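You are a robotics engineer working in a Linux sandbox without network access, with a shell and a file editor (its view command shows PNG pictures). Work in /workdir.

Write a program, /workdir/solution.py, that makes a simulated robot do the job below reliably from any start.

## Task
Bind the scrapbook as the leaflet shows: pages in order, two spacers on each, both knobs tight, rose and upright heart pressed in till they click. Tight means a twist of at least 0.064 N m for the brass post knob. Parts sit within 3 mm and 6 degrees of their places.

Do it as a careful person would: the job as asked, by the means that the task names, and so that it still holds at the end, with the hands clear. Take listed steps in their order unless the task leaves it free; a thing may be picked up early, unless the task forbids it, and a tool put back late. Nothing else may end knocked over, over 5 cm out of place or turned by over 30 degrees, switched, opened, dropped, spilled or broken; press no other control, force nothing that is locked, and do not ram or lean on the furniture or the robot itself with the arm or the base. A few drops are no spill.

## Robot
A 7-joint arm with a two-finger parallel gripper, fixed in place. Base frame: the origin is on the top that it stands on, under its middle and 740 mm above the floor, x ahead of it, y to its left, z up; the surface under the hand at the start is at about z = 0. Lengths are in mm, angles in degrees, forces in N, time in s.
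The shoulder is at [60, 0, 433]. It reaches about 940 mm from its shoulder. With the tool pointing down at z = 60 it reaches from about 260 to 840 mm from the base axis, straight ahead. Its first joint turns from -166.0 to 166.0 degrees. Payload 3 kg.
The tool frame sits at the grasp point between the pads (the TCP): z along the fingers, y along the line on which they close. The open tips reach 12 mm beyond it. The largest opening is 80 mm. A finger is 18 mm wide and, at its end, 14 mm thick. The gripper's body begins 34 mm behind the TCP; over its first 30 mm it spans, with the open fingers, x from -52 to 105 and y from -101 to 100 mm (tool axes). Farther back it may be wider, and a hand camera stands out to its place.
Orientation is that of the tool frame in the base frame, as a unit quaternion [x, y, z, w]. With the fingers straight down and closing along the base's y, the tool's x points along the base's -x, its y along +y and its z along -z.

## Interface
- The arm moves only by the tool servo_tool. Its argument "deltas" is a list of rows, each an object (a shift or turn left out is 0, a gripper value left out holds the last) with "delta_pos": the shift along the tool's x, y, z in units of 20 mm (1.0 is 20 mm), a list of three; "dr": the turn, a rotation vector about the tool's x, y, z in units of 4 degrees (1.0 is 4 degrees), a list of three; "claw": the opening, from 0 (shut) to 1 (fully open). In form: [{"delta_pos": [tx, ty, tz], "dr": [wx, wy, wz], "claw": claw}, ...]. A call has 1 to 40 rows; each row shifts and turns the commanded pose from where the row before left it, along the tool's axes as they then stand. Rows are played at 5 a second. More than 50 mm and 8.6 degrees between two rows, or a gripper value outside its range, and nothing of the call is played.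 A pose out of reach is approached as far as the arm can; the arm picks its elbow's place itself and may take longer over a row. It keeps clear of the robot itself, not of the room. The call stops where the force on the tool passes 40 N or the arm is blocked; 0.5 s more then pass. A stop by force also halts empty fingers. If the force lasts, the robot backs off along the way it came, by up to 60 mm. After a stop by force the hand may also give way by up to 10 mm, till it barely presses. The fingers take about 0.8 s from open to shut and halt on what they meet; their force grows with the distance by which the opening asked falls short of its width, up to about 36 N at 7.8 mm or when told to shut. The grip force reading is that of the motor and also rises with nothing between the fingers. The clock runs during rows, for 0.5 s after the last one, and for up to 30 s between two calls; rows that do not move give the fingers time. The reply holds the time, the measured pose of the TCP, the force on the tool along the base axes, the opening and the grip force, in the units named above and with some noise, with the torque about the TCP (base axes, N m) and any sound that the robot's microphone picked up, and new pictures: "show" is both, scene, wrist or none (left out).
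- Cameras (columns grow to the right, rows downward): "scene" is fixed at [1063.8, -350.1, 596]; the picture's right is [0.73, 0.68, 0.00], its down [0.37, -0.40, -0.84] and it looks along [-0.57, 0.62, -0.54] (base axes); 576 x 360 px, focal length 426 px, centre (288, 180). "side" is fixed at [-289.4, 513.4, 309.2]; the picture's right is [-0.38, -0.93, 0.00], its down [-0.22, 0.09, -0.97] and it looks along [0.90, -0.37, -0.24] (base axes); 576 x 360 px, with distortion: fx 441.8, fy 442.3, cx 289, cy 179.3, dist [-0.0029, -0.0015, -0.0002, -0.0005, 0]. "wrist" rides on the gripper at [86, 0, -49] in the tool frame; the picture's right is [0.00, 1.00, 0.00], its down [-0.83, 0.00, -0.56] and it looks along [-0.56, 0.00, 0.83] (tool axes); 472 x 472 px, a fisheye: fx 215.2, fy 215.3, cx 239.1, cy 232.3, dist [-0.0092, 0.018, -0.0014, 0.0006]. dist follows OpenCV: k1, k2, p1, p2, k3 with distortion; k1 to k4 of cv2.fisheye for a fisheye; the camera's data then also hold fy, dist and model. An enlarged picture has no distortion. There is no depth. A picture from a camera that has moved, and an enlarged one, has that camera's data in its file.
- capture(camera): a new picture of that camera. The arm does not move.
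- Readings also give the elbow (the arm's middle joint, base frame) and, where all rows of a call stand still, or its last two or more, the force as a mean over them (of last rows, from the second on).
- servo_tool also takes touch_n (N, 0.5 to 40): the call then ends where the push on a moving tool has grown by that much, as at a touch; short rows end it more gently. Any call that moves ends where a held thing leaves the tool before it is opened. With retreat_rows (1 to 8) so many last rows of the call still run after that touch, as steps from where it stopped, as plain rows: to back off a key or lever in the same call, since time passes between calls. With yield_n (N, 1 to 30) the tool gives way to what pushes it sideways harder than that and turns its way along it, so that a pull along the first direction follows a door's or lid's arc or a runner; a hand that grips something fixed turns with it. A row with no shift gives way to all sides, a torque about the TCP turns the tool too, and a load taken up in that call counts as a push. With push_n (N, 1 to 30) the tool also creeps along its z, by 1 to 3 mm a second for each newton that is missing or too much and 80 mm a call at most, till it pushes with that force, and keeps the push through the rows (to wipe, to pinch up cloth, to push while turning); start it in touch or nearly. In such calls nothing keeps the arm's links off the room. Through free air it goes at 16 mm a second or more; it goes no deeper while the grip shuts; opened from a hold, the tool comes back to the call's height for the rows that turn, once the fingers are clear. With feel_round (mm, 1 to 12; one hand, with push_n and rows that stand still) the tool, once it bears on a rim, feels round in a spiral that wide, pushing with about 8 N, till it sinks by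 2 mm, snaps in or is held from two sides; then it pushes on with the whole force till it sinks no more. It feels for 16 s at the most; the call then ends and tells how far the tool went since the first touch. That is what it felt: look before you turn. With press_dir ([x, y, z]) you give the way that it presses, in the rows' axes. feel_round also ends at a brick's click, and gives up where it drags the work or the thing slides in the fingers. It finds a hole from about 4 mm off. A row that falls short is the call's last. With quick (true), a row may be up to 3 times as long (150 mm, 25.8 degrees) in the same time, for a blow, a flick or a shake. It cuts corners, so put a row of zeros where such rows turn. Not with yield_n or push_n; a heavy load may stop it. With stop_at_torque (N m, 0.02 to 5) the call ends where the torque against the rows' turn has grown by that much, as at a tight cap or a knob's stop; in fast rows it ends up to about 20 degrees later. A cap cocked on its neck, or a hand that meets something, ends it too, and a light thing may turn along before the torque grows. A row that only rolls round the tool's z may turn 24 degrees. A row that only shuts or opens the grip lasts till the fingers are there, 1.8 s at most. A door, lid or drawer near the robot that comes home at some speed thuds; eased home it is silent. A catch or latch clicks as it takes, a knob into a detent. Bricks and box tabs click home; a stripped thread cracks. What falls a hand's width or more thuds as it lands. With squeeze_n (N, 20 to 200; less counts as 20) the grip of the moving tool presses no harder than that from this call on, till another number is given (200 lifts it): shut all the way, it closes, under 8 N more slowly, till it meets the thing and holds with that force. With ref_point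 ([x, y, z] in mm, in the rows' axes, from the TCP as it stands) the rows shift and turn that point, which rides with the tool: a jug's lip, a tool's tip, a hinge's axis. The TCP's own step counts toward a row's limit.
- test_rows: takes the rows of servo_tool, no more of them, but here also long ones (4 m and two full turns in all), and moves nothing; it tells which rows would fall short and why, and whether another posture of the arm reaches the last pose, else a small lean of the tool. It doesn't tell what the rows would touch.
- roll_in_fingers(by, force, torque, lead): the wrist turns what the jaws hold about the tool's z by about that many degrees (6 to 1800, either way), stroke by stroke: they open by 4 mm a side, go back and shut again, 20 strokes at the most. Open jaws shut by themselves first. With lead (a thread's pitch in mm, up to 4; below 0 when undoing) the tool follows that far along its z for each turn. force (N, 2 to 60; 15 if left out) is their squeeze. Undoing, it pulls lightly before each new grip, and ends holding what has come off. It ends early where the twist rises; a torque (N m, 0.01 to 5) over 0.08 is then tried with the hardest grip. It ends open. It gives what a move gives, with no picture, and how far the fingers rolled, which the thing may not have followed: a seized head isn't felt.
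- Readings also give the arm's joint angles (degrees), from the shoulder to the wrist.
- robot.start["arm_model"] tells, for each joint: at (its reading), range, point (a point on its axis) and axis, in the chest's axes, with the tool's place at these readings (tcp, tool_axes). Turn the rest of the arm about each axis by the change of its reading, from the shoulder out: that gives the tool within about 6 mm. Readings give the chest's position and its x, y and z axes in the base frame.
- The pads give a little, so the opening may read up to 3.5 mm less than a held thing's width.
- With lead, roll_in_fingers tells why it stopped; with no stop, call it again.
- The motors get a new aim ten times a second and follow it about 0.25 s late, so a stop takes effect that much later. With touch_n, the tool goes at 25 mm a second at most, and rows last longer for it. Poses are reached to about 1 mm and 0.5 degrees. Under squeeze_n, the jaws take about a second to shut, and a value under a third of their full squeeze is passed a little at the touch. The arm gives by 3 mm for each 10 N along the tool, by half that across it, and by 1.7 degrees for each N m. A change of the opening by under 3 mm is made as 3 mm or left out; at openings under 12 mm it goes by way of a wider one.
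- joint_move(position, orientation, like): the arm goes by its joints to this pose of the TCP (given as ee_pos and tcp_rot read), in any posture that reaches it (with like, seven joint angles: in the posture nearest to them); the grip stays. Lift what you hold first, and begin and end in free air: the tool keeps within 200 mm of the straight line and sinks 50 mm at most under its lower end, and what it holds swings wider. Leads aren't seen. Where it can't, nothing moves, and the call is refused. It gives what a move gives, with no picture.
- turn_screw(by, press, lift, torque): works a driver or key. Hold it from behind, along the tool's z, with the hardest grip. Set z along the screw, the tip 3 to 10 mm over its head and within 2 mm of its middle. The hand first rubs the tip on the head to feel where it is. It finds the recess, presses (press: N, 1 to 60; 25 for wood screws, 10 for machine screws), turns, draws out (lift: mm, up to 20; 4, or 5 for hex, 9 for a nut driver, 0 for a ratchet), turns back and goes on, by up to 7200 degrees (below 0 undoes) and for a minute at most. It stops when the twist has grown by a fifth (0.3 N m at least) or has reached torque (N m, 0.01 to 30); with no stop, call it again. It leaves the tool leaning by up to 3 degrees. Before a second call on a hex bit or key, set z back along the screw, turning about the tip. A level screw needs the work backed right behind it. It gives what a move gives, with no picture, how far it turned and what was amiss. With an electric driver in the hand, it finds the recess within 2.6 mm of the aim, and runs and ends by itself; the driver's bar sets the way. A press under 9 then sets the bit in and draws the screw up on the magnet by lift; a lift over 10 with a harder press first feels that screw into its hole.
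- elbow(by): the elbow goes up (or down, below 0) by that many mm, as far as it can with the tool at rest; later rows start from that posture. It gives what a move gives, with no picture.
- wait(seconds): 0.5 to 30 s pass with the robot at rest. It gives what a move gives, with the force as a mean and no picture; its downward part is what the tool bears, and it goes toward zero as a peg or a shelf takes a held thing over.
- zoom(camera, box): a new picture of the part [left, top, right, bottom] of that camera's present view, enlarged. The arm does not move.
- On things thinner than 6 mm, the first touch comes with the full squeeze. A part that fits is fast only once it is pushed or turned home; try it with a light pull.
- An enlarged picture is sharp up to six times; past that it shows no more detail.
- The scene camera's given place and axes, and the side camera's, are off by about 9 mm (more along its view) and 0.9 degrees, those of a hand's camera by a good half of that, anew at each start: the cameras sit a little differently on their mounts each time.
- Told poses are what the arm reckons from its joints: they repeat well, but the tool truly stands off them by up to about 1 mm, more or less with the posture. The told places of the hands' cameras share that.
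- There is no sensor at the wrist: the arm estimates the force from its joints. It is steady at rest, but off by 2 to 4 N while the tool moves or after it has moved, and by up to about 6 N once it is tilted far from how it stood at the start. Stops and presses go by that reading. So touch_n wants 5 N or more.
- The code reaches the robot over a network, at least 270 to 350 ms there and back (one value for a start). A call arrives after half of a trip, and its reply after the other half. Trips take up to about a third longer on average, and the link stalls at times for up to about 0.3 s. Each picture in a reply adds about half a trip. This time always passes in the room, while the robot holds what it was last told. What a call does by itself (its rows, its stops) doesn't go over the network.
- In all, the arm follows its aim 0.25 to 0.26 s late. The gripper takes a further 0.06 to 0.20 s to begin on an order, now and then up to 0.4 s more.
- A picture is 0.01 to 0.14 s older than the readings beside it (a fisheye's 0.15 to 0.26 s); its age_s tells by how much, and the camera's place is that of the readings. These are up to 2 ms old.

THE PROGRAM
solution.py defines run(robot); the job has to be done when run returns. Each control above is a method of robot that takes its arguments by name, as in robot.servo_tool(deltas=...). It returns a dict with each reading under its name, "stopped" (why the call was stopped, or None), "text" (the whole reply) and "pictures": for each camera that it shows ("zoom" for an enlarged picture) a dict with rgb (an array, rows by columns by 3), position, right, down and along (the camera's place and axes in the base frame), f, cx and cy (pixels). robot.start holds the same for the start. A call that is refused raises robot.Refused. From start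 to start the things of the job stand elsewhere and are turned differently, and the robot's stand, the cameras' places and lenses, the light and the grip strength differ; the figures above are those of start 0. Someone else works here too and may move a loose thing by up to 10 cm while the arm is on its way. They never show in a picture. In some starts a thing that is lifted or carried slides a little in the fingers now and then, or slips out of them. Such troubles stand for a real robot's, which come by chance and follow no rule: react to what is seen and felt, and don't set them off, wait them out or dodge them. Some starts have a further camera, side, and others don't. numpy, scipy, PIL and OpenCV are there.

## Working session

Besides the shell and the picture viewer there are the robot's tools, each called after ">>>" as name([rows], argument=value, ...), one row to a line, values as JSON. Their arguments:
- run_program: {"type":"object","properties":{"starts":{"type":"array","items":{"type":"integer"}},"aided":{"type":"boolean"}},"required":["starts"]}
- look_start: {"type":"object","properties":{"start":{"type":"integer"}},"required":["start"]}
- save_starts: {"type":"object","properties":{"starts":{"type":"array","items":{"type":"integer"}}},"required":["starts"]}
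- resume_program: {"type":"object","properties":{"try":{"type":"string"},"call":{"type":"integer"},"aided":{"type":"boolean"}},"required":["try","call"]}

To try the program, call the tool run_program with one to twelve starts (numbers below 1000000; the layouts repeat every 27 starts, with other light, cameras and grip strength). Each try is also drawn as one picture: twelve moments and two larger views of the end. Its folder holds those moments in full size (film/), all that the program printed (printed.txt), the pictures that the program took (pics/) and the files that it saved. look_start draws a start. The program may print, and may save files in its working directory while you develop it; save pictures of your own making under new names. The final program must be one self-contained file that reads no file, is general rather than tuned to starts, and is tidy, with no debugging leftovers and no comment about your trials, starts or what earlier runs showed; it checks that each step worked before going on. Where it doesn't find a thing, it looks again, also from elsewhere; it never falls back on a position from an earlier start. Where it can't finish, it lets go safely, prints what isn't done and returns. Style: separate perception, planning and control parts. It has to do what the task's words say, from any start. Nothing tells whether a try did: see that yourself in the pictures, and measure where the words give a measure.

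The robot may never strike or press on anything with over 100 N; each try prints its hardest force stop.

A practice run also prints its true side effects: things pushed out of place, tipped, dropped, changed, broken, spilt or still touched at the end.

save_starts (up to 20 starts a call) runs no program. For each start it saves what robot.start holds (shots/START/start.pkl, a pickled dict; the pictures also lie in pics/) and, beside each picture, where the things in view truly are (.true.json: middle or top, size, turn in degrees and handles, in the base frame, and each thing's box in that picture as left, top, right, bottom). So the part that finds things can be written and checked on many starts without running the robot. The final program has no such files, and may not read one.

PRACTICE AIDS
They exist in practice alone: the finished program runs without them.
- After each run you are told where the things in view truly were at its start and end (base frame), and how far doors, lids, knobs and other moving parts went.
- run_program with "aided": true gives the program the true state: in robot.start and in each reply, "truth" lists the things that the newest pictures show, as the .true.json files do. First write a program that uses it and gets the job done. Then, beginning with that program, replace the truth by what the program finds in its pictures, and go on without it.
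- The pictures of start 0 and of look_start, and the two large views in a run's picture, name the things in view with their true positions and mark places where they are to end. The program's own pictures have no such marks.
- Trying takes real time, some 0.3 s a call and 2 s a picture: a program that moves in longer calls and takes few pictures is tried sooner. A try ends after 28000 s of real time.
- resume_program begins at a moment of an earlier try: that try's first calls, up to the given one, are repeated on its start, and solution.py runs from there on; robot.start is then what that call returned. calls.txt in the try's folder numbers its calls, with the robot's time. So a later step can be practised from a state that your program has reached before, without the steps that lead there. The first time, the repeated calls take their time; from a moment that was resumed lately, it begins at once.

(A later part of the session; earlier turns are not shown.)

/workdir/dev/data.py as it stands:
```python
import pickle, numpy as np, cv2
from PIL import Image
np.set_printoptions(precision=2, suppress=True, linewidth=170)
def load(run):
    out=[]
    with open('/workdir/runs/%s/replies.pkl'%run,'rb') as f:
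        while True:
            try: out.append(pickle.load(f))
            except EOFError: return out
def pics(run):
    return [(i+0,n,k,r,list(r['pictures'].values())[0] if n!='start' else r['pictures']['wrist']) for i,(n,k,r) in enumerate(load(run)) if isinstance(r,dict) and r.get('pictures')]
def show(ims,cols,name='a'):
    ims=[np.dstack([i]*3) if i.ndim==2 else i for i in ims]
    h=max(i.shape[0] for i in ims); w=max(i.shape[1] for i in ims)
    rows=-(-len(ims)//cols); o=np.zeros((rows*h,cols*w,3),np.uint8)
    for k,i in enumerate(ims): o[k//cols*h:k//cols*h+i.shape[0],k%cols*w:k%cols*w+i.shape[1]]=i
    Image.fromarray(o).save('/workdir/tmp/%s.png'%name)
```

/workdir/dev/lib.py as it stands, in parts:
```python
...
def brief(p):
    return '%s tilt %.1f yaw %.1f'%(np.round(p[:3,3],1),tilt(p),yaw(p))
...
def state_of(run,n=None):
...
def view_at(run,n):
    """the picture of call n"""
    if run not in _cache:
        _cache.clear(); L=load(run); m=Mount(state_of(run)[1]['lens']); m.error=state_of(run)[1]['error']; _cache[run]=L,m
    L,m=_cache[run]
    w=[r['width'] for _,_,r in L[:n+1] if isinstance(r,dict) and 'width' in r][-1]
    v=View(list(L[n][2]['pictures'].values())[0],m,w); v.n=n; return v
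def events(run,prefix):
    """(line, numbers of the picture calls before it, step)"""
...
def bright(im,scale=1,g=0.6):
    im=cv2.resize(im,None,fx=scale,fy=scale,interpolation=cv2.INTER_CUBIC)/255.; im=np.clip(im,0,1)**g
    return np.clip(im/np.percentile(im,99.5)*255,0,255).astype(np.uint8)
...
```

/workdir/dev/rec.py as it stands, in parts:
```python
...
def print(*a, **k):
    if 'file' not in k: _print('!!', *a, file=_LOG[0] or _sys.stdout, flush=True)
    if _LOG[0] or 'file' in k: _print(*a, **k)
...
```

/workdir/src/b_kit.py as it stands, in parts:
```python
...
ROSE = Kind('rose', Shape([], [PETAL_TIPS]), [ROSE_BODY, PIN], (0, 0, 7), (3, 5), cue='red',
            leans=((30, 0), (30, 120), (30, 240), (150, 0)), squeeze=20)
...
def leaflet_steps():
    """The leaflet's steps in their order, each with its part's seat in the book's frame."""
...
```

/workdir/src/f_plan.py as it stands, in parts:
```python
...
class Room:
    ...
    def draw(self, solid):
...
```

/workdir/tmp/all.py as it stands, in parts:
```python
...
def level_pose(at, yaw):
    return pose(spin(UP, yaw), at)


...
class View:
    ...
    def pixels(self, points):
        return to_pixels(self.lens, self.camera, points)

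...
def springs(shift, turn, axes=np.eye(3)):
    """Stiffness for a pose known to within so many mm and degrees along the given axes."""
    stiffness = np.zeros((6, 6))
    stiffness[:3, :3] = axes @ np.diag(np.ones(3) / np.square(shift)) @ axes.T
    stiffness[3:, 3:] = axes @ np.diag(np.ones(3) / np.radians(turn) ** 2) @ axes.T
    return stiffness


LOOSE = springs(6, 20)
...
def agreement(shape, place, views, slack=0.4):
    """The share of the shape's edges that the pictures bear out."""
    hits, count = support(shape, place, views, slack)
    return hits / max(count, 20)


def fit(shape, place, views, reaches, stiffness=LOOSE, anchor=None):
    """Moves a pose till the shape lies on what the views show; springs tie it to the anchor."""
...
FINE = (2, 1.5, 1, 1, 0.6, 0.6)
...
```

```bash
cd /workdir && cat src/e_find.py; cat dev/lib.py
```

```text
def match_patches(plan, patches, count, barred=None, core=None):
    """The level poses at which coloured patches fit a plan best, best first, with their scores.

    The core, if any, is a part of the drawing that has to fit by itself as well.
    """
    middle = patches[0][0].mean(0)
    half = int(np.linalg.norm(patches[0][0] - middle, axis=1).max() / plan.step) + 1
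    emphasis = np.float32([1, 3, 3])
    picture = cv2.copyMakeBorder(plan.tones * emphasis, *[half] * 4, cv2.BORDER_REPLICATE)
    picture -= picture.mean((0, 1))
    picture += np.random.default_rng(0).normal(0, 0.03, picture.shape).astype(np.float32)

    def draw(polygons, turn):
        drawing = np.zeros((2 * half + 1, 2 * half + 1, 3), np.float32)
        for corners, value in polygons:
            cells = ((corners - middle) @ spin(UP, turn).T)[:, :2] / plan.step + half
            cv2.fillConvexPoly(drawing, np.int32(8 * cells), np.float64(value).tolist(), shift=3)
        return drawing

    zones = [[corners for corners, _ in patches]] + ([] if core is None else [[core]])
    found = []
    for turn in range(0, 360, 12):
        drawing = draw([(corners, tones(colour) * emphasis) for corners, colour in patches], turn)
        masks = [draw([(corners, (1, 1, 1)) for corners in zone], turn) for zone in zones]
        scores = np.mean([np.nan_to_num(cv2.matchTemplate(picture, drawing, cv2.TM_CCOEFF_NORMED,
                                                          mask=mask)) for mask in masks], axis=0)
        scores[~plan.seen if barred is None else barred | ~plan.seen] = -1
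        row, column = np.unravel_index(np.argmax(scores), scores.shape)
        centred = level_pose(plan.point(column, row), yaw(plan.frame) + turn)
        found.append((float(scores[row, column]), centred @ pose(at=-middle)))
    return sorted(found, key=lambda match: -match[0])[:count]


def best_fit(shape, starts, views, reaches, stiffness=LOOSE, tied=False):
    """The best of the fits from several starting poses, and its agreement with the views."""
    places = [fit(shape, start, views, reaches, stiffness, start if tied else None) for start in starts]
    return max(((place, agreement(shape, place, views)) for place in places), key=lambda one: one[1])


def find_book(view):
    """The book's rough pose in a wide view from high up, or None."""
    plan = Plan([view], pose(at=(0, 0, MAT_TOP + 4)), (100, 900), (-750, 750), 5)
    score, place = match_patches(plan, BOOK_PATCHES, 1, core=AROUND_JIG)[0]
    return raised(place, -4) if score > 0.4 else None


def sharpen_book(book, view):
    """The book's pose in a nearer view, given a rough one, and its agreement with the view."""
    plan = Plan([view], raised(book, 6), (-130, 230), (-160, 160), 2.5)
    matches = match_patches(plan, [(AROUND_JIG, BROWN), *BOOK_PATCHES[2:]], 4)
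    return best_fit(BOOK_SHAPE, [raised(place, -6) for _, place in matches], [view],
                    (7, 6, 5, 4, 3, 2, 2), springs((20, 20, 15), (1, 1, 15)), tied=True)


def find_leaflet(book, views):
    """The leaflet stands behind the mat; this finds just where."""
    starts = [book @ pose(at=(48 + x, y, -MAT_TOP)) for x in (-14, 0, 14) for y in range(190, 260, 8)]
    return best_fit(LEAFLET_SHAPE, starts, views, (10, 6, 4, 2), springs((20, 20, 0.1), (0.1, 0.1, 3)),
                    tied=True)


def nearest_views(views, point, count):
    seeing = [view for view in views if view.sees(point[None])[0]]
    return sorted(seeing, key=lambda view: view.pixel_size(point))[:count]


def sheet_by_colour(place, views):
    """Which sheet lies at a pose, told by the colour of its face beside that of its spine."""
    def hue(x0, x1):
        points = apply(place, lattice(x0, x1, -40, 40, PAGE_THICK, 4))
        seen = [view.tones_at(points[None])[0][view.sees(points)] for view in views]
        return np.median(np.vstack([np.zeros((1, 3)), *seen]), axis=0)[1:]

    shift = (hue(20, 31) + hue(90, 104)) / 2 - hue(-8, 12)
    return min(SHEETS, key=lambda kind: np.linalg.norm(
        shift - (tones(kind.patches[0][1]) - tones(BEIGE))[1:]))


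def find_sheet(kind, plan, views, barred, last_seen):
    """The pose of a page or of the cover, first by its colours and then by its edges, or None."""
    best, best_score = None, 0.4
    patches = [(rectangle(*JIG, 0), BROWN)] * (kind is FRONT_COVER) + kind.patches
    guesses = [[raised(start, -4), raised(start, -12)]
               for likeness, start in match_patches(plan, patches, 5, barred) if likeness > 0.4]
    for starts in guesses + [[place] for place in last_seen]:
        near = nearest_views(views, apply(starts[0], kind.middle), 2)
        place, score = best_fit(kind.shape, starts, near, (8, 6, 5, 4, 3, 2, 2), springs(8, 3))
        if score > best_score and sheet_by_colour(place, near) is kind:
            best, best_score = place, score
    return best


def find_fallen_sheet(kind, book, views):
    """The pose of a sheet that lies on the book or leans on it, or None."""
    about, starts = pose(at=kind.middle), []
    tips = [np.eye(3)] + [spin(axis, lean) for lean in (16, 32) for axis in ring(1, 0, 6)]
    for height in (20, 38, 56, 74):
        plan = Plan(views[:1], raised(book, height), (-130, 230), (-150, 150), 3)
        starts += [start @ about @ pose(tip) @ np.linalg.inv(about)
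                   for _, start in match_patches(plan, kind.patches, 2) for tip in tips]
    places = [fit(kind.shape, start, views, (12, 10, 8, 6, 4, 3, 2), springs(10, 10)) for start in starts]
    places = [place for place in places if sheet_by_colour(place, views) is kind]
    places.sort(key=lambda place: -support(kind.shape, place, views, 1.0)[0])
    if places:
        place, _ = best_fit(kind.shape, places[:4], views, (3, *FINE))
        return place if is_there(kind, place, views) else None


Cue = namedtuple('Cue', 'blend radius threshold height')
CUES = {'red': Cue((0, 0, 1), 15, 0.3, 18), 'yellow': Cue((0, 1, 0), 9, 0.15, 10),
        'light': Cue((1, 1 / 3, 2 / 3), 8, 0.15, 6)}


def spot_small_parts(plan, eye, solids, stands):
    """Cue, place and strength of each small blob that stands out from the mat or the table."""
    spots = []
    hidden = plan.shadow(solids, eye, 2.5) | ~plan.seen
    behind_stands = plan.shadow(stands, eye, 1.5)
    for cue, (blend, radius, threshold, _) in CUES.items():
        tone = plan.tones @ np.float32(blend)
        free = np.float32(~hidden if cue == 'red' else ~hidden & ~behind_stands)
        total, share = (cv2.GaussianBlur(layer, (0, 0), 14 / plan.step) for layer in (tone * free, free))
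        tone = np.where(free, tone, total / (share + 1e-6)).astype(np.float32)
        tone = cv2.GaussianBlur(tone, (0, 0), 1 / plan.step)
        rise = cv2.morphologyEx(tone, cv2.MORPH_TOPHAT, disc(1.7 * radius / plan.step)) * free
        kernel = np.float32(disc(radius / plan.step))
        strength = cv2.filter2D(np.minimum(rise, 3 * threshold), -1, kernel / kernel.sum())
        strength = cv2.GaussianBlur(strength, (0, 0), 2 / plan.step) / threshold
        peaks = (strength > 1) & (strength == cv2.dilate(strength, disc(1.2 * radius / plan.step)))
        for row, column in np.argwhere(peaks):
            point = plan.point(column, row)
            inner, outer = (np.percentile(tone[plan.around(point, share * radius)], 70)
                            for share in (0.7, 1.7))
            new = all(np.linalg.norm(point - other) > CUES[name].radius + 3 for name, other, _ in spots)
            if new and inner - outer > 0.4 * threshold:
                spots.append((cue, point, float(strength[row, column])))
    return spots


def spot_by_parallax(views, frame, outline, solids):
    """Places on a printed, level face where two views differ, so that something stands up from it."""
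    x0, x1, y0, y1 = outline
    plans = [Plan([view], frame, (x0 + 1, x1 - 1), (y0 + 1, y1 - 1), 0.7) for view in views]
    free = np.float32(np.all([plan.seen & ~plan.shadow(solids, view.eye, 2)
                              for plan, view in zip(plans, views)], axis=0))[..., None]
    change = (plans[0].tones - plans[1].tones) * free
    sheen = cv2.GaussianBlur(change, (0, 0), 12) / (cv2.GaussianBlur(free, (0, 0), 12)[..., None] + 1e-6)
    change = cv2.morphologyEx(np.linalg.norm((change - sheen) * free, axis=2), cv2.MORPH_OPEN, disc(1))
    strength = cv2.GaussianBlur(np.minimum(change, 0.4), (0, 0), 7)
    peaks = np.argwhere((strength > 0.045) & (strength == cv2.dilate(strength, disc(12))))
    peaks = sorted(peaks, key=lambda peak: -strength[tuple(peak)])
    return [plans[0].point(column, row) for row, column in peaks[:4]]


def resting_poses(kind, leans, eye, point, floors):
    """Ways in which a small part could lie on one of the floors, behind a spot seen from the eye."""
    for lean, towards in leans:
        tipped = spin(spin(UP, towards) @ Y, lean)
        for turn, floor in itertools.product(range(0, 360, 30), floors):
            axes = spin(UP, turn) @ tipped
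            middle = at_height(point, eye, floor - ((kind.points - kind.middle) @ axes[2]).min())
            if kind in (SPACER, KNOB) and lean % 180 == 0:  # turning changes nothing: try beside it
                middle = middle + turn / 60 * spin(UP, 4.6 * turn)[:, 0]
            yield pose(axes, middle - axes @ kind.middle)


FINE = (2, 1.5, 1, 1, 0.6, 0.6)
AT_REST = springs((10, 10, 0.1), (0.1, 0.1, 40))


def recognise(kinds, views, point, floors):
    """Which of the kinds lies at a spot of the first view, and how.

    Resting by itself is likelier than leaning, and nothing sinks into the floor.
    """
    results = []
    for kind, resting in itertools.product(kinds, (True, False)):
        leans, stiffness = (kind.rests, AT_REST) if resting else (kind.rests + kind.leans, LOOSE)
        places = [fit(kind.shape, start, views, (4, 3, 2), stiffness)
                  for start in resting_poses(kind, leans, views[0].eye, point, floors)]
        places.sort(key=lambda place: -agreement(kind.shape, place, views, 1.0))
        for place in places[:6]:
            place = fit(kind.shape, place, views, FINE, stiffness)
            sunk = max(0, min(floors) - 1 - apply(place, kind.points)[:, 2].min())
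            results.append((agreement(kind.shape, place, views) + (resting - sunk) / 10, kind, place))
    return max(results, key=lambda result: result[0])[1:]


def recognise_near(kinds, views, point, floors, thorough):
    """The part that lies at a spot, or None; a thorough search also starts beside the spot."""
    for start in [point, *(point + ring(5, 0, 5) if thorough else ())]:
        kind, place = recognise(kinds, views, start, floors)
        if is_there(kind, place, views):
            return Thing(kind, place)
    return None


def measure_hold(kind, expected, view):
    """The hand's pose in the frame of the part that it holds, and how well the view agrees.

    One view tells little about depth, so a part is taken to have kept its place across the
    fingers unless the view clearly says otherwise.
    """
    def merit(place):
        hits, count = support(kind.shape, place, [view])
        return hits - 0.3 * count

    place, axes = view.hand @ np.linalg.inv(expected), view.hand[:3, :3]
    kept, free = springs((0.3, 1, 2), (4, 6, 4), axes), springs((3, 1, 3), (4, 8, 4), axes)
    best = fit(kind.shape, place, [view], (2.5, *FINE), free if kind.sheet else kept, place)
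    slips = [np.zeros(6)]
    if agreement(kind.shape, best, [view]) < 0.68:
        slips += [np.r_[axes @ (x, 0, z), axes[:, 1] * np.radians(swing)]
                  for x in (-4, 0, 4) for z in (-3, 0, 3, 6) for swing in (-24, -12, -4, 4, 12, 24)]
    about = pose(at=kind.middle)
    starts = [moved(place @ about, slip) @ np.linalg.inv(about) for slip in slips]
    other = max((fit(kind.shape, start, [view], (3, *FINE), free, start) for start in starts), key=merit)
    best = other if merit(other) > merit(best) + 0.15 * abs(merit(best)) + 2 else best
    return np.linalg.inv(best) @ view.hand, agreement(kind.shape, best, [view])


class Thing:
    """A part. One with a strength was only spotted from afar, and may be of a like kind."""

    def __init__(self, kind, place, strength=None):
        self.kind, self.place, self.strength = kind, place, strength
        self.rough, self.tries = strength is not None, 0

    @property
    def middle(self):
        return apply(self.place, self.kind.middle)

    @property
    def solids(self):
        if self.rough:
            radius = self.kind.radius + 2
            return [self.middle + lathe((radius, -radius), (radius, 0.5 * radius), (4, radius))]
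        return [apply(self.place, solid) for solid in self.kind.solids]


class Scene:
    """Where the book, the leaflet and the loose parts are, and what is on the book already."""

    def __init__(self, book):
        self.book, self.loose, self.built = book, [], []
        self.leaflet = book @ pose(at=(48, MAT[3], -MAT_TOP))

    def on_board(self, *solids):
        return [apply(self.book, solid) for solid in solids]

    def stands(self):
        return self.on_board(*(apply(stand, STAND_BODY) for stand in STANDS))

    def large_solids(self):
        """All that stands on the mat or the table and is no small loose part."""
        face = apply(self.leaflet, LEAFLET_FACE)
        things = self.built + [thing for thing in self.loose if thing.kind.sheet]
        back_block = slab(BLOCK, 0, COVER_THICK + BLOCK_THICK)
        return [*self.on_board(slab(JIG, 0, 6.2), back_block, *POSTS, BEYOND_BOARD),
                np.vstack([face, face * [1, 1, 0]]), ROBOT_STAND,
                *(solid for thing in things for solid in thing.solids)]

    def solids(self):
        small = [solid for thing in self.loose if not thing.kind.sheet for solid in thing.solids]
        return [*self.on_board(slab(MAT, -MAT_TOP, 0)), *self.large_solids(), *self.stands(), *small]

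    def floors(self, point, around):
        """The heights of what a part near a point may rest on: mat, table, or the hole of a stand."""
        x, y, _ = apply(np.linalg.inv(self.book), point)
        inside = min(x - MAT[0], MAT[1] - x, y - MAT[2], MAT[3] - y)
        near_stand = any(level_distance((x, y), stand[:2, 3]) < around for stand in STANDS)
        levels = ((0, inside > -around), (-MAT_TOP, inside < around), (6, near_stand))
        return [self.book[2, 3] + level for level, possible in levels if possible]

    def spots(self, view, plan):
        """Rough things for the small parts that a view shows on a plan."""
        things = []
        for cue, point, strength in spot_small_parts(plan, view.eye, self.large_solids(), self.stands()):
            kind = next(kind for kind in SMALL_PARTS if kind.cue == cue)
            middle = at_height(point, view.eye, self.floors(point, 0)[0] + CUES[cue].height)
            things.append(Thing(kind, pose(at=middle - kind.middle), strength))
        return things

    def take_stock(self, views):
        """Finds the leaflet and the loose parts in wide views."""
        leaflet, score = find_leaflet(self.book, views)
        self.leaflet = leaflet if score > 0.5 else self.leaflet
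        frame, area = raised(self.book, 4), ((-500, 550), (-330, 300))
        plan = Plan(views, frame, *area, 3.5)
        earlier, self.loose = self.loose, []
        for kind in SHEETS:
            if all(thing.kind is not kind for thing in self.built):
                barred = plan.shadow(self.large_solids(), frame[:3, 3] + 1e5 * UP, 10)
                place = find_sheet(kind, plan, views, barred,
                                   [thing.place for thing in earlier if thing.kind is kind])
                self.loose += [] if place is None else [Thing(kind, place)]
        spotted = [(view.pixel_size(thing.middle), view, thing)
                   for view in views for thing in self.spots(view, Plan([view], frame, *area, 1.5))]
        for _, view, thing in sorted(spotted, key=lambda one: one[0]):
            new = all(level_distance(thing.middle, other.middle) > 13 for other in self.loose)
            trusted = nearest_views(views, thing.middle, 2 if thing.strength > 1.5 else 1)
            self.loose += [thing] if new and view in trusted else []

    def identify(self, thing, views):
        """Works out from close views just how a part lies, and any small ones right next to it."""
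        if thing.kind.sheet:
            starts = [raised(thing.place, rise) for rise in (0, -5, 5)]
            place, _ = best_fit(thing.kind.shape, starts, views, (6, 4, 3, *FINE))
            self.loose.remove(thing)
            if is_there(thing.kind, place, views) and sheet_by_colour(place, views) is thing.kind:
                self.loose.append(Thing(thing.kind, place))
            return
        if not thing.rough:
            place = fit(thing.kind.shape, thing.place, views, FINE, AT_REST)
            if agreement(thing.kind.shape, place, views) > 0.58:
                thing.place = place
                return
        near = [other for other in self.loose if level_distance(other.middle, thing.middle) < 40]
        self.loose = [other for other in self.loose if other.kind.sheet or other not in near]
        plan = Plan(views[:1], pose(at=thing.middle), (-70, 70), (-70, 70), 1)
        for spot in sorted(self.spots(views[0], plan), key=lambda one: -one.strength):
            off = level_distance(spot.middle, thing.middle)
            if off < 46 and self.is_new(spot):
                kinds = [kind for kind in SMALL_PARTS if kind.cue == spot.kind.cue]
                found = recognise_near(kinds, views, spot.middle, self.floors(spot.middle, 10), off < 15)
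                spot.tries = int(off < 15) + thing.tries
                if found is None and spot.strength > 1.3 or found is not None and self.is_new(found):
                    self.loose.append(found or spot)

    def is_new(self, thing):
        return all(np.linalg.norm(thing.middle - other.middle) > 10
                   for other in self.loose + self.built if not other.kind.sheet)

    def search_sheet(self, base, kind, views):
        """Adds to the loose parts those of a kind that lie on a sheet."""
        block = base.kind.solids[0]
        faces = ((PAGE, block[:, 2].min()), (BLOCK, block[:, 2].max()))
        standing = self.on_board(*POSTS) + [solid for thing in self.built if not thing.kind.sheet
                                            for solid in thing.solids if solid[0, 2] > base.place[2, 3]]
        for outline, height in faces:
            solids = standing + [apply(base.place, block)] * (outline is PAGE)
            for point in spot_by_parallax(views, base.place @ pose(at=height * UP), outline, solids):
                x, y, _ = apply(np.linalg.inv(base.place), point)
                floors = [apply(base.place, (x, y, level))[2] for _, level in faces]
                found = recognise_near([kind], views, point + 4 * UP, floors, True)
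                self.loose += [found] if found is not None and self.is_new(found) else []

    @property
    def top_sheet(self):
        return [thing for thing in self.built if thing.kind.sheet][-1]

    def seat(self, step):
        """Where a step's part belongs; the sockets are wherever the cover has come to lie."""
        if step.kind in CHARMS:
            return self.top_sheet.place @ pose(at=(*SOCKETS[step.name], COVER_THICK + BLOCK_THICK))
        return self.book @ step.seat

    def sight_cover(self, views, play):
        """Measures how the cover lies on the posts, given about how far it may be off."""
        cover = self.top_sheet
        stiffness = springs((play, play, 0.3), (0.2, 0.2, play))
        place = fit(COVER_SHAPE, cover.place, views, (2.5, *FINE), stiffness, cover.place)
        if agreement(COVER_SHAPE, place, views) > 0.45:
            cover.place = level_pose(place[:3, 3], yaw(place))


def is_there(kind, place, views):
    """Whether the views bear out a part at a pose: all of them together, and each by itself."""
    scores = [agreement(kind.shape, place, [view]) for view in views]
    return np.mean(scores) > 0.45 and min(scores) > 0.3


def centred(kind, place, hand):
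    """The hand's pose in a part's frame, once the fingers have drawn the part into their middle."""
    hold = np.linalg.inv(place) @ hand
    across = (kind.solids[0] - hold[:3, 3]) @ hold[:3, 1]
    return shifted(hold, hold[:3, 1] * (across.min() + across.max()) / 2)


def find_on_seat(kind, seat, views):
    """The pose of a part that should be in its seat or just over it, and how well the views agree."""
    rises = {KNOB: (0, 3, 6), HEART: (0, 2), ROSE: (0, 2)}.get(kind, (0,))
    turns = {HEART: range(-24, 25, 12), ROSE: range(0, 360, 15)}.get(kind, (0,))
    starts = [seat @ level_pose((0, 0, rise), turn) for rise in rises for turn in turns]
    stiffness = springs(2, 3) if kind.sheet else springs((0.3, 0.3, 3), (2, 2, 10))
    return best_fit(kind.shape, starts, views, (3, *FINE), stiffness, tied=True)


def is_home(kind, place, seat):
    """Whether a part sits in its seat, with something to spare."""
    turn = 0 if kind.round else abs(wrap(yaw(place) - yaw(seat)))
    return apart(place, seat)[0] < 1.8 and tilt(place) < 4.5 and turn < 4
import sys,glob,os
sys.path.insert(0,'/workdir/dev')
from data import *
_src=''.join(open(f).read() for f in sorted(glob.glob('/workdir/src/*.py')))
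open('/workdir/tmp/all.py','w').write(_src)
exec(compile(_src,'/workdir/tmp/all.py','exec'))
def rgb(t):
    l,g,r=np.moveaxis(t,-1,0); R=l+(g+2*r)/3
    return np.clip(np.exp(np.stack([R,R-r,R-r-g],-1))-14,0,255).astype(np.uint8)
def views_of(run):
    L=load(run); m=Mount(L[0][2]['pictures']['wrist']); out=[]; w=80
    for i,(n,k,r) in enumerate(L):
        if not isinstance(r,dict): continue
        w=r.get('width',w)
        if n!='start' and r.get('pictures'):
            v=View(list(r['pictures'].values())[0],m,w); v.n=i; v.reply=r; out.append(v)
    return m,out,L

def old(name,m):
    d=pickle.load(open('/workdir/runs/%s.pkl'%name,'rb')); v=View(d['pic'],m,d['st'].get('width',80)); v.truth=d.get('truth'); return v
def mount4():
    m=Mount(pickle.load(open('/workdir/shots/4/start.pkl','rb'))['pictures']['wrist'])
    m.error=pose(Rotation.from_rotvec([0.5,0.19,-0.03],degrees=True).as_matrix(),[-0.5,-1.75,8.3]); return m
def draw(view,shape,place,scale=1,im=None,colour=(0,255,255),text=None):
    im=cv2.resize(view.lens['rgb'],None,fx=scale,fy=scale,interpolation=cv2.INTER_CUBIC) if im is None else im
    P=apply(place,shape.edges_seen_from(apply(np.linalg.inv(place),view.eye))[:,:3]); P=P[view.sees(P)]
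    for u,v in view.pixels(P)*scale:
        cv2.circle(im,(int(u*16-8),int(v*16-8)),12,colour,-1,cv2.LINE_AA,4)
    if text: cv2.putText(im,text,(3,14),0,.45,(255,255,0))
    return im
def brief(p):
    return '%s tilt %.1f yaw %.1f'%(np.round(p[:3,3],1),tilt(p),yaw(p))
def family_report(fam,P,V,reach=1.0):
  for n,rows in fam.items():
    sh=rows if isinstance(rows,Shape) else Shape([rows])
    Ps=P if isinstance(P,list) else [P]*len(V)
    fs=[find_edges(sh,p,v,reach) for p,v in zip(Ps,V)]
    f=np.vstack(fs); ac=np.vstack([a[:,3:6]@p[:3,:3] for a,p in zip(fs,Ps)])
    out=[]
    for name,sel in (('+x',ac[:,0]>0),('-x',ac[:,0]<0),('+y',ac[:,1]>0),('-y',ac[:,1]<0)):
        out.append(sel*ac[:,0 if 'x' in name else 1])
    A=np.c_[np.array(out).T,ac[:,2]]
    st=solve(A,f[:,6],f[:,7],0.2,np.eye(5)*1,np.zeros(5)); r=f[:,6]-A@st
    print('%8s'%n,'d(+x,-x,+y,-y,z)',st,'res',np.median(abs(r)).round(2),'distinct',f[:,7].mean().round(2))
import json
def truth_of(start):
    out={}
    for f in sorted(glob.glob('/workdir/shots/%d/pics/*.true.json'%start)):
        d=json.load(open(f)); d=d['things'] if isinstance(d,dict) and 'things' in d else d
        for t in d:
            if 'centre' in t: out[(t['name'],tuple(t['centre']))]=t
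    return list(out.values())
def tri(V,px):
    A=np.zeros((3,3)); b=np.zeros(3)
    for v,p in zip(V,px):
        if p is None: continue
        r=v.rays(p); M=np.eye(3)-np.outer(r,r); A+=M; b+=M@v.eye
    return np.linalg.solve(A,b)
def flat(v,frame,xr,yr,res=20,grid=2,gain=True):
    xs,ys=np.meshgrid(np.arange(*xr,1/res),np.arange(yr[1],yr[0],-1/res))
    im=rgb(v.tones_at(apply(frame,np.dstack([xs,ys,0*xs]))))
    if gain: im=np.clip((im/255.)**0.7*300,0,255).astype(np.uint8)
    for x in np.arange(np.ceil(xr[0]/grid)*grid,xr[1],grid):
        cv2.putText(im,'%g'%x,(int((x-xr[0])*res),10),0,.35,(0,255,255))
        for y in np.arange(np.ceil(yr[0]/grid)*grid,yr[1],grid):
            cv2.circle(im,(int((x-xr[0])*res),int((yr[1]-y)*res)),1,(0,255,255),-1); cv2.putText(im,'%g'%y,(0,int((yr[1]-y)*res)),0,.35,(0,255,255))
    return im
import re
KINDS={k.name:k for k in SHEETS+SMALL_PARTS}
def state_of(run,n=None):
    fs=sorted(glob.glob('/workdir/runs/%s/state_*.pkl'%run),key=lambda f:int(f.split('_')[-1][:-4]))
    fs=[f for f in fs if n is None or int(f.split('_')[-1][:-4])<=n]
    d=pickle.load(open(fs[-1],'rb')); S=Scene(d['book']); S.leaflet=d['leaflet']
    def un(T):
        out=[]
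        for k,p,s,t in T: out.append(Thing(KINDS[k],p,s)); out[-1].tries=t
        return out
    S.loose,S.built=un(d['loose']),un(d['built']); return S,d
_cache={}
def view_at(run,n):
    """the picture of call n"""
    if run not in _cache:
        _cache.clear(); L=load(run); m=Mount(state_of(run)[1]['lens']); m.error=state_of(run)[1]['error']; _cache[run]=L,m
    L,m=_cache[run]
    w=[r['width'] for _,_,r in L[:n+1] if isinstance(r,dict) and 'width' in r][-1]
    v=View(list(L[n][2]['pictures'].values())[0],m,w); v.n=n; return v
def events(run,prefix):
    """(line, numbers of the picture calls before it, step)"""
    out=[]; P=[]; step=''
    for l in open('/workdir/runs/%s/log.txt'%run):
        m=re.match(r'  #(\d+) w\d+ (zoom|capture)',l)
        if m: P.append(int(m.group(1)))
        if '======== ' in l: step=l.split('======== ')[1].split(' (')[0]
        if l.startswith(prefix): out.append((l.strip(),P[-8:],step))
    return out
def bright(im,scale=1,g=0.6):
    im=cv2.resize(im,None,fx=scale,fy=scale,interpolation=cv2.INTER_CUBIC)/255.; im=np.clip(im,0,1)**g
    return np.clip(im/np.percentile(im,99.5)*255,0,255).astype(np.uint8)
def held_place(line,v,group='expected'):
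    m=re.match(r'< measure_hold part at (\[.*?\]) z-axis (\[.*?\]) ([\d.]+) \(expected part at (\[.*?\]) z-axis (\[.*?\])\)',line)
    a,za,s,b,zb=map(eval,m.groups())
    if group=='expected': a,za=b,zb
    z=np.sin(np.radians(za)); z=np.r_[z,-np.sqrt(1-z@z)]
    return v.hand@pose(turn_between(-UP,z)@np.diag([1.,-1,-1]),a)
```

```bash
cd /workdir && cat src/f_plan.py; cat > dev/s1.py <<'E'
from lib import *
run='015_start0'
ev=events(run,'< find_on_seat')
S,d=state_of(run)
seat=S.seat(leaflet_steps()[-1]); print(brief(seat))
ims=[]
for l,P,st in ev:
    if st!='rose': continue
    V=[view_at(run,n) for n in P[-2:]]
    p=fit(ROSE.shape,seat@level_pose((0,0,0),-76),V,(3,3,*FINE),springs((10,10,10),(0.1,0.1,40)))
    q=fit(ROSE.shape,seat@level_pose((0,0,0),-76),V,(3,3,*FINE),LOOSE)
    print(P[-2:],l,'|',brief(np.linalg.inv(seat)@p),[round(agreement(ROSE.shape,p,[v]),2) for v in V],'|',brief(np.linalg.inv(seat)@q),[round(agreement(ROSE.shape,q,[v]),2) for v in V])
    if len(ims)<4:
        for v in V:
            im=bright(v.lens['rgb'],1)
            im=draw(v,ROSE.shape,p,im=im)
            u=v.pixels(seat[:3,3][None])[0]; cv2.circle(im,(int(u[0]),int(u[1])),3,(0,255,0),-1)
            ims.append(im)
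show(np.vstack([np.hstack(ims[:2]),np.hstack(ims[2:4])]))
E
python dev/s1.py
```

```text
# ======================================================================================
# Planning
# ======================================================================================

def wrist_of(hand):
    return hand[:3, 3] - 210 * hand[:3, 2] - SHOULDER


def twist_of(hand):
    """How far the hand is turned on the wrist; near 47 and 407 the last joint is at its end."""
    return (heading_of(hand) - bearing(wrist_of(hand)) - 47) % 360 + 47


def strain(hand):
    """0 for a pose that the arm takes with ease, 1 at the limit of what it can do."""
    wrist, fingers, twist = wrist_of(hand), hand[:3, 2], twist_of(hand)
    lengthwise = wrist @ fingers
    reach = np.hypot(lengthwise, np.sqrt(wrist @ wrist - lengthwise ** 2) - 88)
    return max(0, (275 - reach) / 60, (reach - 680) / 39, (92 - twist) / 50, (twist - 362) / 50)


def box_points(low, high, step):
    """Points on the front and the sides of a box in the tool's axes."""
    spans = [np.linspace(a, b, int(np.ceil((b - a) / step)) + 1) for a, b in zip(low, high)]
    points = np.stack(np.meshgrid(*spans), -1).reshape(-1, 3)
    return points[(points[:, 0] == low[0]) | (points[:, 0] == high[0]) | (points[:, 2] == high[2])]


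@functools.cache
def hand_points(narrow, wide):
    """Points on the hand and the wrist, with the fingers anywhere between two openings."""
    fingers = [box_points(low, high, 3) for low, high in finger_boxes(narrow, wide)]
    body = [box_points(low - 2.5, high + 2.5, 5.5 if high[2] > -50 else 11) for low, high in BODY_BOXES]
    return np.vstack([*fingers, *body, ring(140, -150, 40), ring(100, -150, 30)])


def carried_points(kind, hold):
    """Points on a held part, in the tool's axes."""
    underside = lattice(PAGE[0], 120, *COVER[2:], 0, 8) if kind.sheet else kind.points[:0]
    return apply(np.linalg.inv(hold), np.vstack([kind.points, underside]))


class Room:
    """A map of heights over the table, in cells of 1 mm, to keep the hand off all that is there."""

    CORNER, SIZE = np.array([-560, -380]), np.array([1220, 880])

    def __init__(self, scene):
        self.book, self.grown = scene.book, {}
        self.frame = pose(at=(*-self.CORNER, MAT_TOP)) @ np.linalg.inv(scene.book)
        self.heights = np.zeros(self.SIZE, np.float32)
        for solid in scene.solids():
            self.draw(apply(self.frame, solid))

    def draw(self, solid):
        low = np.clip(np.floor(solid[:, :2].min(0)), 0, self.SIZE - 1).astype(int)
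        high = np.clip(np.ceil(solid[:, :2].max(0)) + 1, low + 1, self.SIZE).astype(int)
        xs, ys = np.mgrid[low[0]:high[0], low[1]:high[1]] + 0.5
        top = np.full(xs.shape, np.inf)
        for a, b, c, d in ConvexHull(np.vstack([solid, solid * [1, 1, 0] - UP])).equations:
            if c > -0.5:
                top = np.minimum(top, -(a * xs + b * ys + d) / max(c, 1e-3))
        cells = self.heights[low[0]:high[0], low[1]:high[1]]
        np.maximum(cells, top, out=cells, casting='same_kind')

    def above(self, points, margin):
        """How high points are above whatever stands within a margin of them."""
        if margin not in self.grown:
            self.grown[margin] = cv2.dilate(self.heights, disc(margin))
        local = apply(self.frame, points)
        cells = np.clip(local[:, :2].astype(int), 0, self.SIZE - 1)
        return local[:, 2] - self.grown[margin][cells[:, 0], cells[:, 1]]

    def clearance(self, hand, points, margin):
        return float(self.above(apply(hand, points), margin).min())

    def in_sight(self, eye, point):
        return self.above(np.linspace(point + 22 * unit(eye - point), eye, 40), 3).min() > 0

    def free_spots(self, radius):
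        """Points on the mat or the table with nothing else within a radius."""
        grid = lattice(MAT[0], MAT[1], -220, MAT[3] - 60, 0, 22)
        cells = (grid[:, :2] - self.CORNER).astype(int)
        spots = []
        for level in (MAT_TOP, 0):
            even = np.uint8(np.abs(self.heights - level) < 0.5)
            free = cv2.distanceTransform(even, cv2.DIST_L2, 5)[cells[:, 0], cells[:, 1]] > radius
            spots += list(apply(self.book, grid[free] + (level - MAT_TOP) * UP))
        return spots


def swing(a, b):
    """Poses from a to b on an arc about the arm's base, the hand turning the way that it can."""
    turn = twist_of(b) - twist_of(a) + bearing(wrist_of(b)) - bearing(wrist_of(a))
    poses = line(a, b, 35, 8, turn)
    ends = [(level_distance(end[:2, 3], SHOULDER), bearing(end[:3, 3] - SHOULDER)) for end in (a, b)]
    for step, (radius, around) in zip(poses, np.linspace(*ends, len(poses) + 1)[1:]):
        step[:2, 3] = (SHOULDER + radius * spin(UP, around)[:, 0])[:2]
    return poses


def free_height(room, hand, points):
    """The least height of the TCP at which the hand can move about freely where it is."""
    lowest = apply(hand, points)[:, 2].min() - MAT_TOP
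    return hand[2, 3] - min(room.clearance(hand, points, 10) - 10, lowest - 36)


def route(room, start, goal, points):
    """Poses from start to goal: straight up, over whatever is in the way, and straight down."""
    height = max(free_height(room, step, points) for step in [start, *swing(start, goal)])
    top, over = (raised(end, max(0, height - end[2, 3])) for end in (start, goal))
    up = [*line(start, top, 40, 8), top] if top[2, 3] > start[2, 3] + 2 else []
    down = [over, *line(over, goal, 30, 8)] if over[2, 3] > goal[2, 3] + 2 else [goal]
    return up + swing(top, over) + down


def hover_over(room, hand, points, least):
    """The pose straight above, from which the hand can go elsewhere."""
    return raised(hand, max(least, free_height(room, hand, points) - hand[2, 3]))


def viewpoints(room, point, slant, distance, heading, pitch, unlike=None):
    """Poses of the hand, best first, from which the camera sees a point.

    The point is to lie at about a distance from the camera, and at a slant to the fingers' way.
    Heading and pitch are wishes. The view is to differ from that of the eye named as unlike.
    """
    options = []
    for turn, lean, extra in itertools.product(range(-165, 181, 15), {pitch, *range(-30, 46, 15)},
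                                               (0, 25, 60)):
        axes = hand_axes(heading + turn, lean)
        sight = CAMERA_ON_HAND[:3, 3] + (distance + extra) * spin(Y, -slant)[:, 2]
        hand = pose(axes, point - axes @ sight)
        cost = abs(turn) / 60 + abs(lean - pitch) / 15 + extra / 30
        options += [(cost + 4 * strain(hand), hand)] if strain(hand) < 0.9 else []
    points = hand_points(0, FULL_OPENING)
    for _, hand in sorted(options, key=lambda option: option[0]):
        eye = apply(hand, CAMERA_ON_HAND[:3, 3])
        if (free_height(room, hand, points) < hand[2, 3] + 1 and room.in_sight(eye, point)
                and (unlike is None or angle(eye - point, unlike - point) > 24)):
            yield hand


Hold = namedtuple('Hold', 'cost matrix width')  # the matrix is the hand's pose in the part's frame
Stance = namedtuple('Stance', 'cost hand')
Pick = namedtuple('Pick', 'cost hold grasp drop')
FINGER_GAP = 4


def width_across(kind, hold):
    return round(np.ptp(kind.solids[0] @ hold[:3, 1]))


@functools.cache
def holds_for(kind):
    """Ways to hold a kind of part, the surest first."""
    holds = []
    pitches = {sign * size for sign in (-1, 1) for size in (0, 7, 14, 20, 25, 31, 37, 46, 55, 64, 73, 90)}
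    pitches |= {pitch + 180 for pitch in pitches if kind is not SPACER}
    slides = (0, -9, 9, -17, 17) if kind.sheet else (0,)
    for (rank, heading), pitch in itertools.product(enumerate(kind.headings), pitches):
        axes = hand_axes(heading, pitch)
        across = (kind.solids[0] - kind.middle) @ axes[:, 1]
        for slide, aside, depth in itertools.product(slides, (0, -3, 3, -6, 6), kind.depths):
            pinch = kind.middle + slide * spin(UP, heading)[:, 0]
            hold = pose(axes, pinch - axes @ (aside, -(across.min() + across.max()) / 2, depth))
            over_face = apply(hold, [[-9, 0, TIP], [9, 0, TIP]])[:, 2].min() - kind.solids[0][:, 2].min()
            if not kind.sheet or abs(pitch) < 40 and 0.9 < over_face < 2.7:
                cost = (abs(wrap(pitch)) / 22 + abs(slide) / 14 + abs(aside) / 5
                        + abs(depth - kind.depths[0]) / 1.5 + 2 * (rank // 2)
                        + max(0, -wrap(pitch)) / 30)  # the camera then sees the part edge on
                holds.append(Hold(cost, hold, round(np.ptp(across))))
    return sorted(holds, key=lambda hold: hold.cost)


def alike(kind, place):
    """The poses that count as the same for a part; for a round one, its y axis is level in the first."""
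    if not kind.round:
        return [place]
    if kind is SPACER and tilt(place) > 90:
        place = place @ FLIPPED
    uphill = bearing(place[2, :2]) if tilt(place) > 3 else 0
    places = [place @ pose(spin(UP, uphill + turn)) for turn in range(0, 360, 15)]
    return places + [one @ FLIPPED for one in places if kind is SPACER and tilt(place) > 65]


def stances(room, hands, width, now, rise=0.0):
    """Those poses of the hand that are free and in reach, best first; it may stay higher by the rise."""
    points, found = hand_points(width, min(width + 2 * FINGER_GAP, FULL_OPENING)), []
    for hand in hands:
        if abs(hand[2, 1]) > 0.26 or hand[2, 2] > -0.45:
            continue
        effort = max(strain(hand), strain(raised(hand, 50)))
        lift = max(0.0, 0.4 - room.clearance(hand, points, 1)) if effort < 1 else np.inf
        if lift <= rise:
            hand = raised(hand, lift)
            crowding = sum(room.clearance(hand, points, margin) < 0 for margin in (2, 4, 7))
            turning = abs(twist_of(hand) - twist_of(now)) / 200
            found.append(Stance(3 * effort + 0.7 * crowding + lift / 8 + turning, hand))
    return sorted(found, key=lambda stance: stance.cost)


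def seat_stances(room, kind, hold, seat, now):
    """Where the hand may let go of a part that it puts in its seat, best first."""
    if kind is KNOB:
        off_axis = np.linalg.norm(hold[:2, 3]) > 1.5 or angle(hold[:3, 2], -UP) > 4
        hands = [place @ hold for place in alike(kind, seat) if not off_axis]
        return stances(room, [hand for hand in hands if 140 < twist_of(hand) < 320], 25, now)
    to_post_top = POST_TOP - apply(np.linalg.inv(room.book), seat[:3, 3])[2]
    rise = {SPACER: min(24, to_post_top - 6), HEART: 4.5, ROSE: 5.0}.get(kind, 0)
    return stances(room, [place @ hold for place in alike(kind, seat)], width_across(kind, hold), now, rise)


def rest_stances(room, kind, hold, now):
    """Where the hand may put a part down so that it comes to lie the usual way, best first."""
    lean, towards = kind.rests[0]
    usual = spin(spin(UP, towards) @ Y, lean)
    wish = (now[:3, 3] + 2 * apply(room.book, (48, -60, 0))) / 3
    spots = room.free_spots(92 if kind.sheet else 42) or room.free_spots(82 if kind.sheet else 25)
    spots.sort(key=lambda spot: level_distance(spot, wish) + 10 * (MAT_TOP - spot[2])
               + 2 * abs(level_distance(spot, SHOULDER) - 470))
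    turns = (0, 180) if kind.sheet else range(0, 360, 30)
    closing = usual @ hold[:3, 1]
    levelled = turn_between(closing, closing * [1, 1, 0]) @ usual
    found = []
    for rest in sorted(range(-120, 121, 8), key=abs):
        hands = []
        for spot, turn in itertools.product(spots[:30:5], turns):
            axes = spin(UP, yaw(room.book) + turn) @ levelled @ spin(hold[:3, 1], rest)
            low = -(kind.points - kind.middle) @ (UP if kind.sheet else axes[2])  # a sheet swings flat
            hands.append(pose(axes, spot + low.max() * UP - axes @ kind.middle) @ hold)
        found += [Stance(cost + abs(rest) / 15, hand)
                  for cost, hand in stances(room, hands, width_across(kind, hold), now, 4.0)]
        if found and abs(rest) / 15 > min(stance.cost for stance in found):
            break
    return sorted(found, key=lambda stance: stance.cost)


def plan_picks(room, thing, seat, now):
    """Ways to pick a part up, best first: for its seat, or else to put it down in a better way."""
    places, direct, indirect = alike(thing.kind, thing.place), [], []
    enough = np.inf
    for hold in holds_for(thing.kind):
        if hold.cost > enough:
            break
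        grasps = stances(room, [place @ hold.matrix for place in places], hold.width, now)[:2]
        drops = seat_stances(room, thing.kind, hold.matrix, seat, grasps[0].hand) if grasps else []
        for cost, hand in grasps:
            if drops:
                direct.append(Pick(hold.cost + cost + drops[0].cost, hold, hand, drops[0].hand))
                enough = min(enough, hold.cost + cost + drops[0].cost / 2 + 0.3)
            else:
                indirect.append(Pick(hold.cost + cost, hold, hand, None))
    yield from sorted(direct, key=lambda pick: pick.cost)[:8]
    for pick in sorted(indirect, key=lambda pick: pick.cost)[:10]:
        for rest in rest_stances(room, thing.kind, pick.hold.matrix, pick.grasp)[:1]:
            yield pick._replace(drop=rest.hand)
[481.3 183.4  76.9] tilt 0.0 yaw 0.1
[268, 271] < find_on_seat [-0.0, 0.2, 2.8] t3.4 y-75.8 0.50 | [ 1.2 -1.2  5.5] tilt 0.1 yaw -74.6 [0.33, 0.38] | [-0.  -0.1  1.8] tilt 4.8 yaw -74.7 [0.48, 0.8]
[279, 282] < find_on_seat [0.3, 0.4, 1.9] t3.6 y-77.0 0.44 | [ 2.1 -0.7  5.1] tilt 0.0 yaw -74.6 [0.33, 0.36] | [ 0.7 -0.2  1.5] tilt 7.4 yaw -72.4 [0.41, 0.7]
[301, 304] < find_on_seat [0.5, -0.1, 2.4] t2.7 y-72.3 0.47 | [ 0.8 -1.1  2.2] tilt 0.1 yaw -71.3 [0.43, 0.42] | [0.7 0.5 0.8] tilt 4.1 yaw -76.5 [0.52, 0.81]
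[332, 335] < find_on_seat [0.5, -0.0, 2.3] t2.7 y-72.0 0.50 | [ 0.8 -0.8  2.2] tilt 0.1 yaw -71.8 [0.44, 0.46] | [0.7 0.7 0.7] tilt 3.9 yaw -76.5 [0.53, 0.86]
[354, 357] < find_on_seat [0.4, -0.0, 2.4] t2.5 y-71.5 0.45 | [ 0.7 -0.8  2.1] tilt 0.1 yaw -71.8 [0.45, 0.43] | [0.7 0.7 0.6] tilt 4.2 yaw -76.8 [0.55, 0.81]
[385, 388] < find_on_seat [0.4, -0.2, 3.1] t3.2 y-74.1 0.41 | [ 0.9 -1.   2. ] tilt 0.1 yaw -72.5 [0.43, 0.44] | [0.8 0.4 0.8] tilt 4.8 yaw -77.0 [0.51, 0.81]
[407, 410] < find_on_seat [0.6, -0.1, 2.2] t3.0 y-72.3 0.51 | [ 0.9 -1.   2.2] tilt 0.1 yaw -71.9 [0.46, 0.44] | [0.7 0.4 0.8] tilt 4.3 yaw -76.6 [0.56, 0.78]
[417, 420] < find_on_seat [0.6, 0.0, 2.6] t2.8 y-72.7 0.43 | [ 1.1 -0.6  1.9] tilt 0.1 yaw -71.9 [0.47, 0.46] | [1.  0.8 0.4] tilt 4.2 yaw -76.8 [0.55, 0.81]
[448, 451] < find_on_seat [0.5, 0.0, 2.7] t2.9 y-72.5 0.42 | [ 1.  -0.5  1.9] tilt 0.1 yaw -72.0 [0.46, 0.48] | [0.9 0.8 0.5] tilt 4.2 yaw -76.4 [0.56, 0.83]
[482, 485] < find_on_seat [-0.3, 0.2, 1.0] t3.3 y-76.5 0.64 | [ 1.  -0.7  2.1] tilt 0.1 yaw -71.5 [0.45, 0.48] | [1.  0.8 0.6] tilt 4.3 yaw -76.3 [0.54, 0.84]Traceback (most recent call last):
  File "/workdir/dev/s1.py", line 19, in <module>
    show(np.vstack([np.hstack(ims[:2]),np.hstack(ims[2:4])]))
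    ~~~~^^^^^^^^^^^^^^^^^^^^^^^^^^^^^^^^^^^^^^^^^^^^^^^^^^^^^
TypeError: show() missing 1 required positional argument: 'cols'
```

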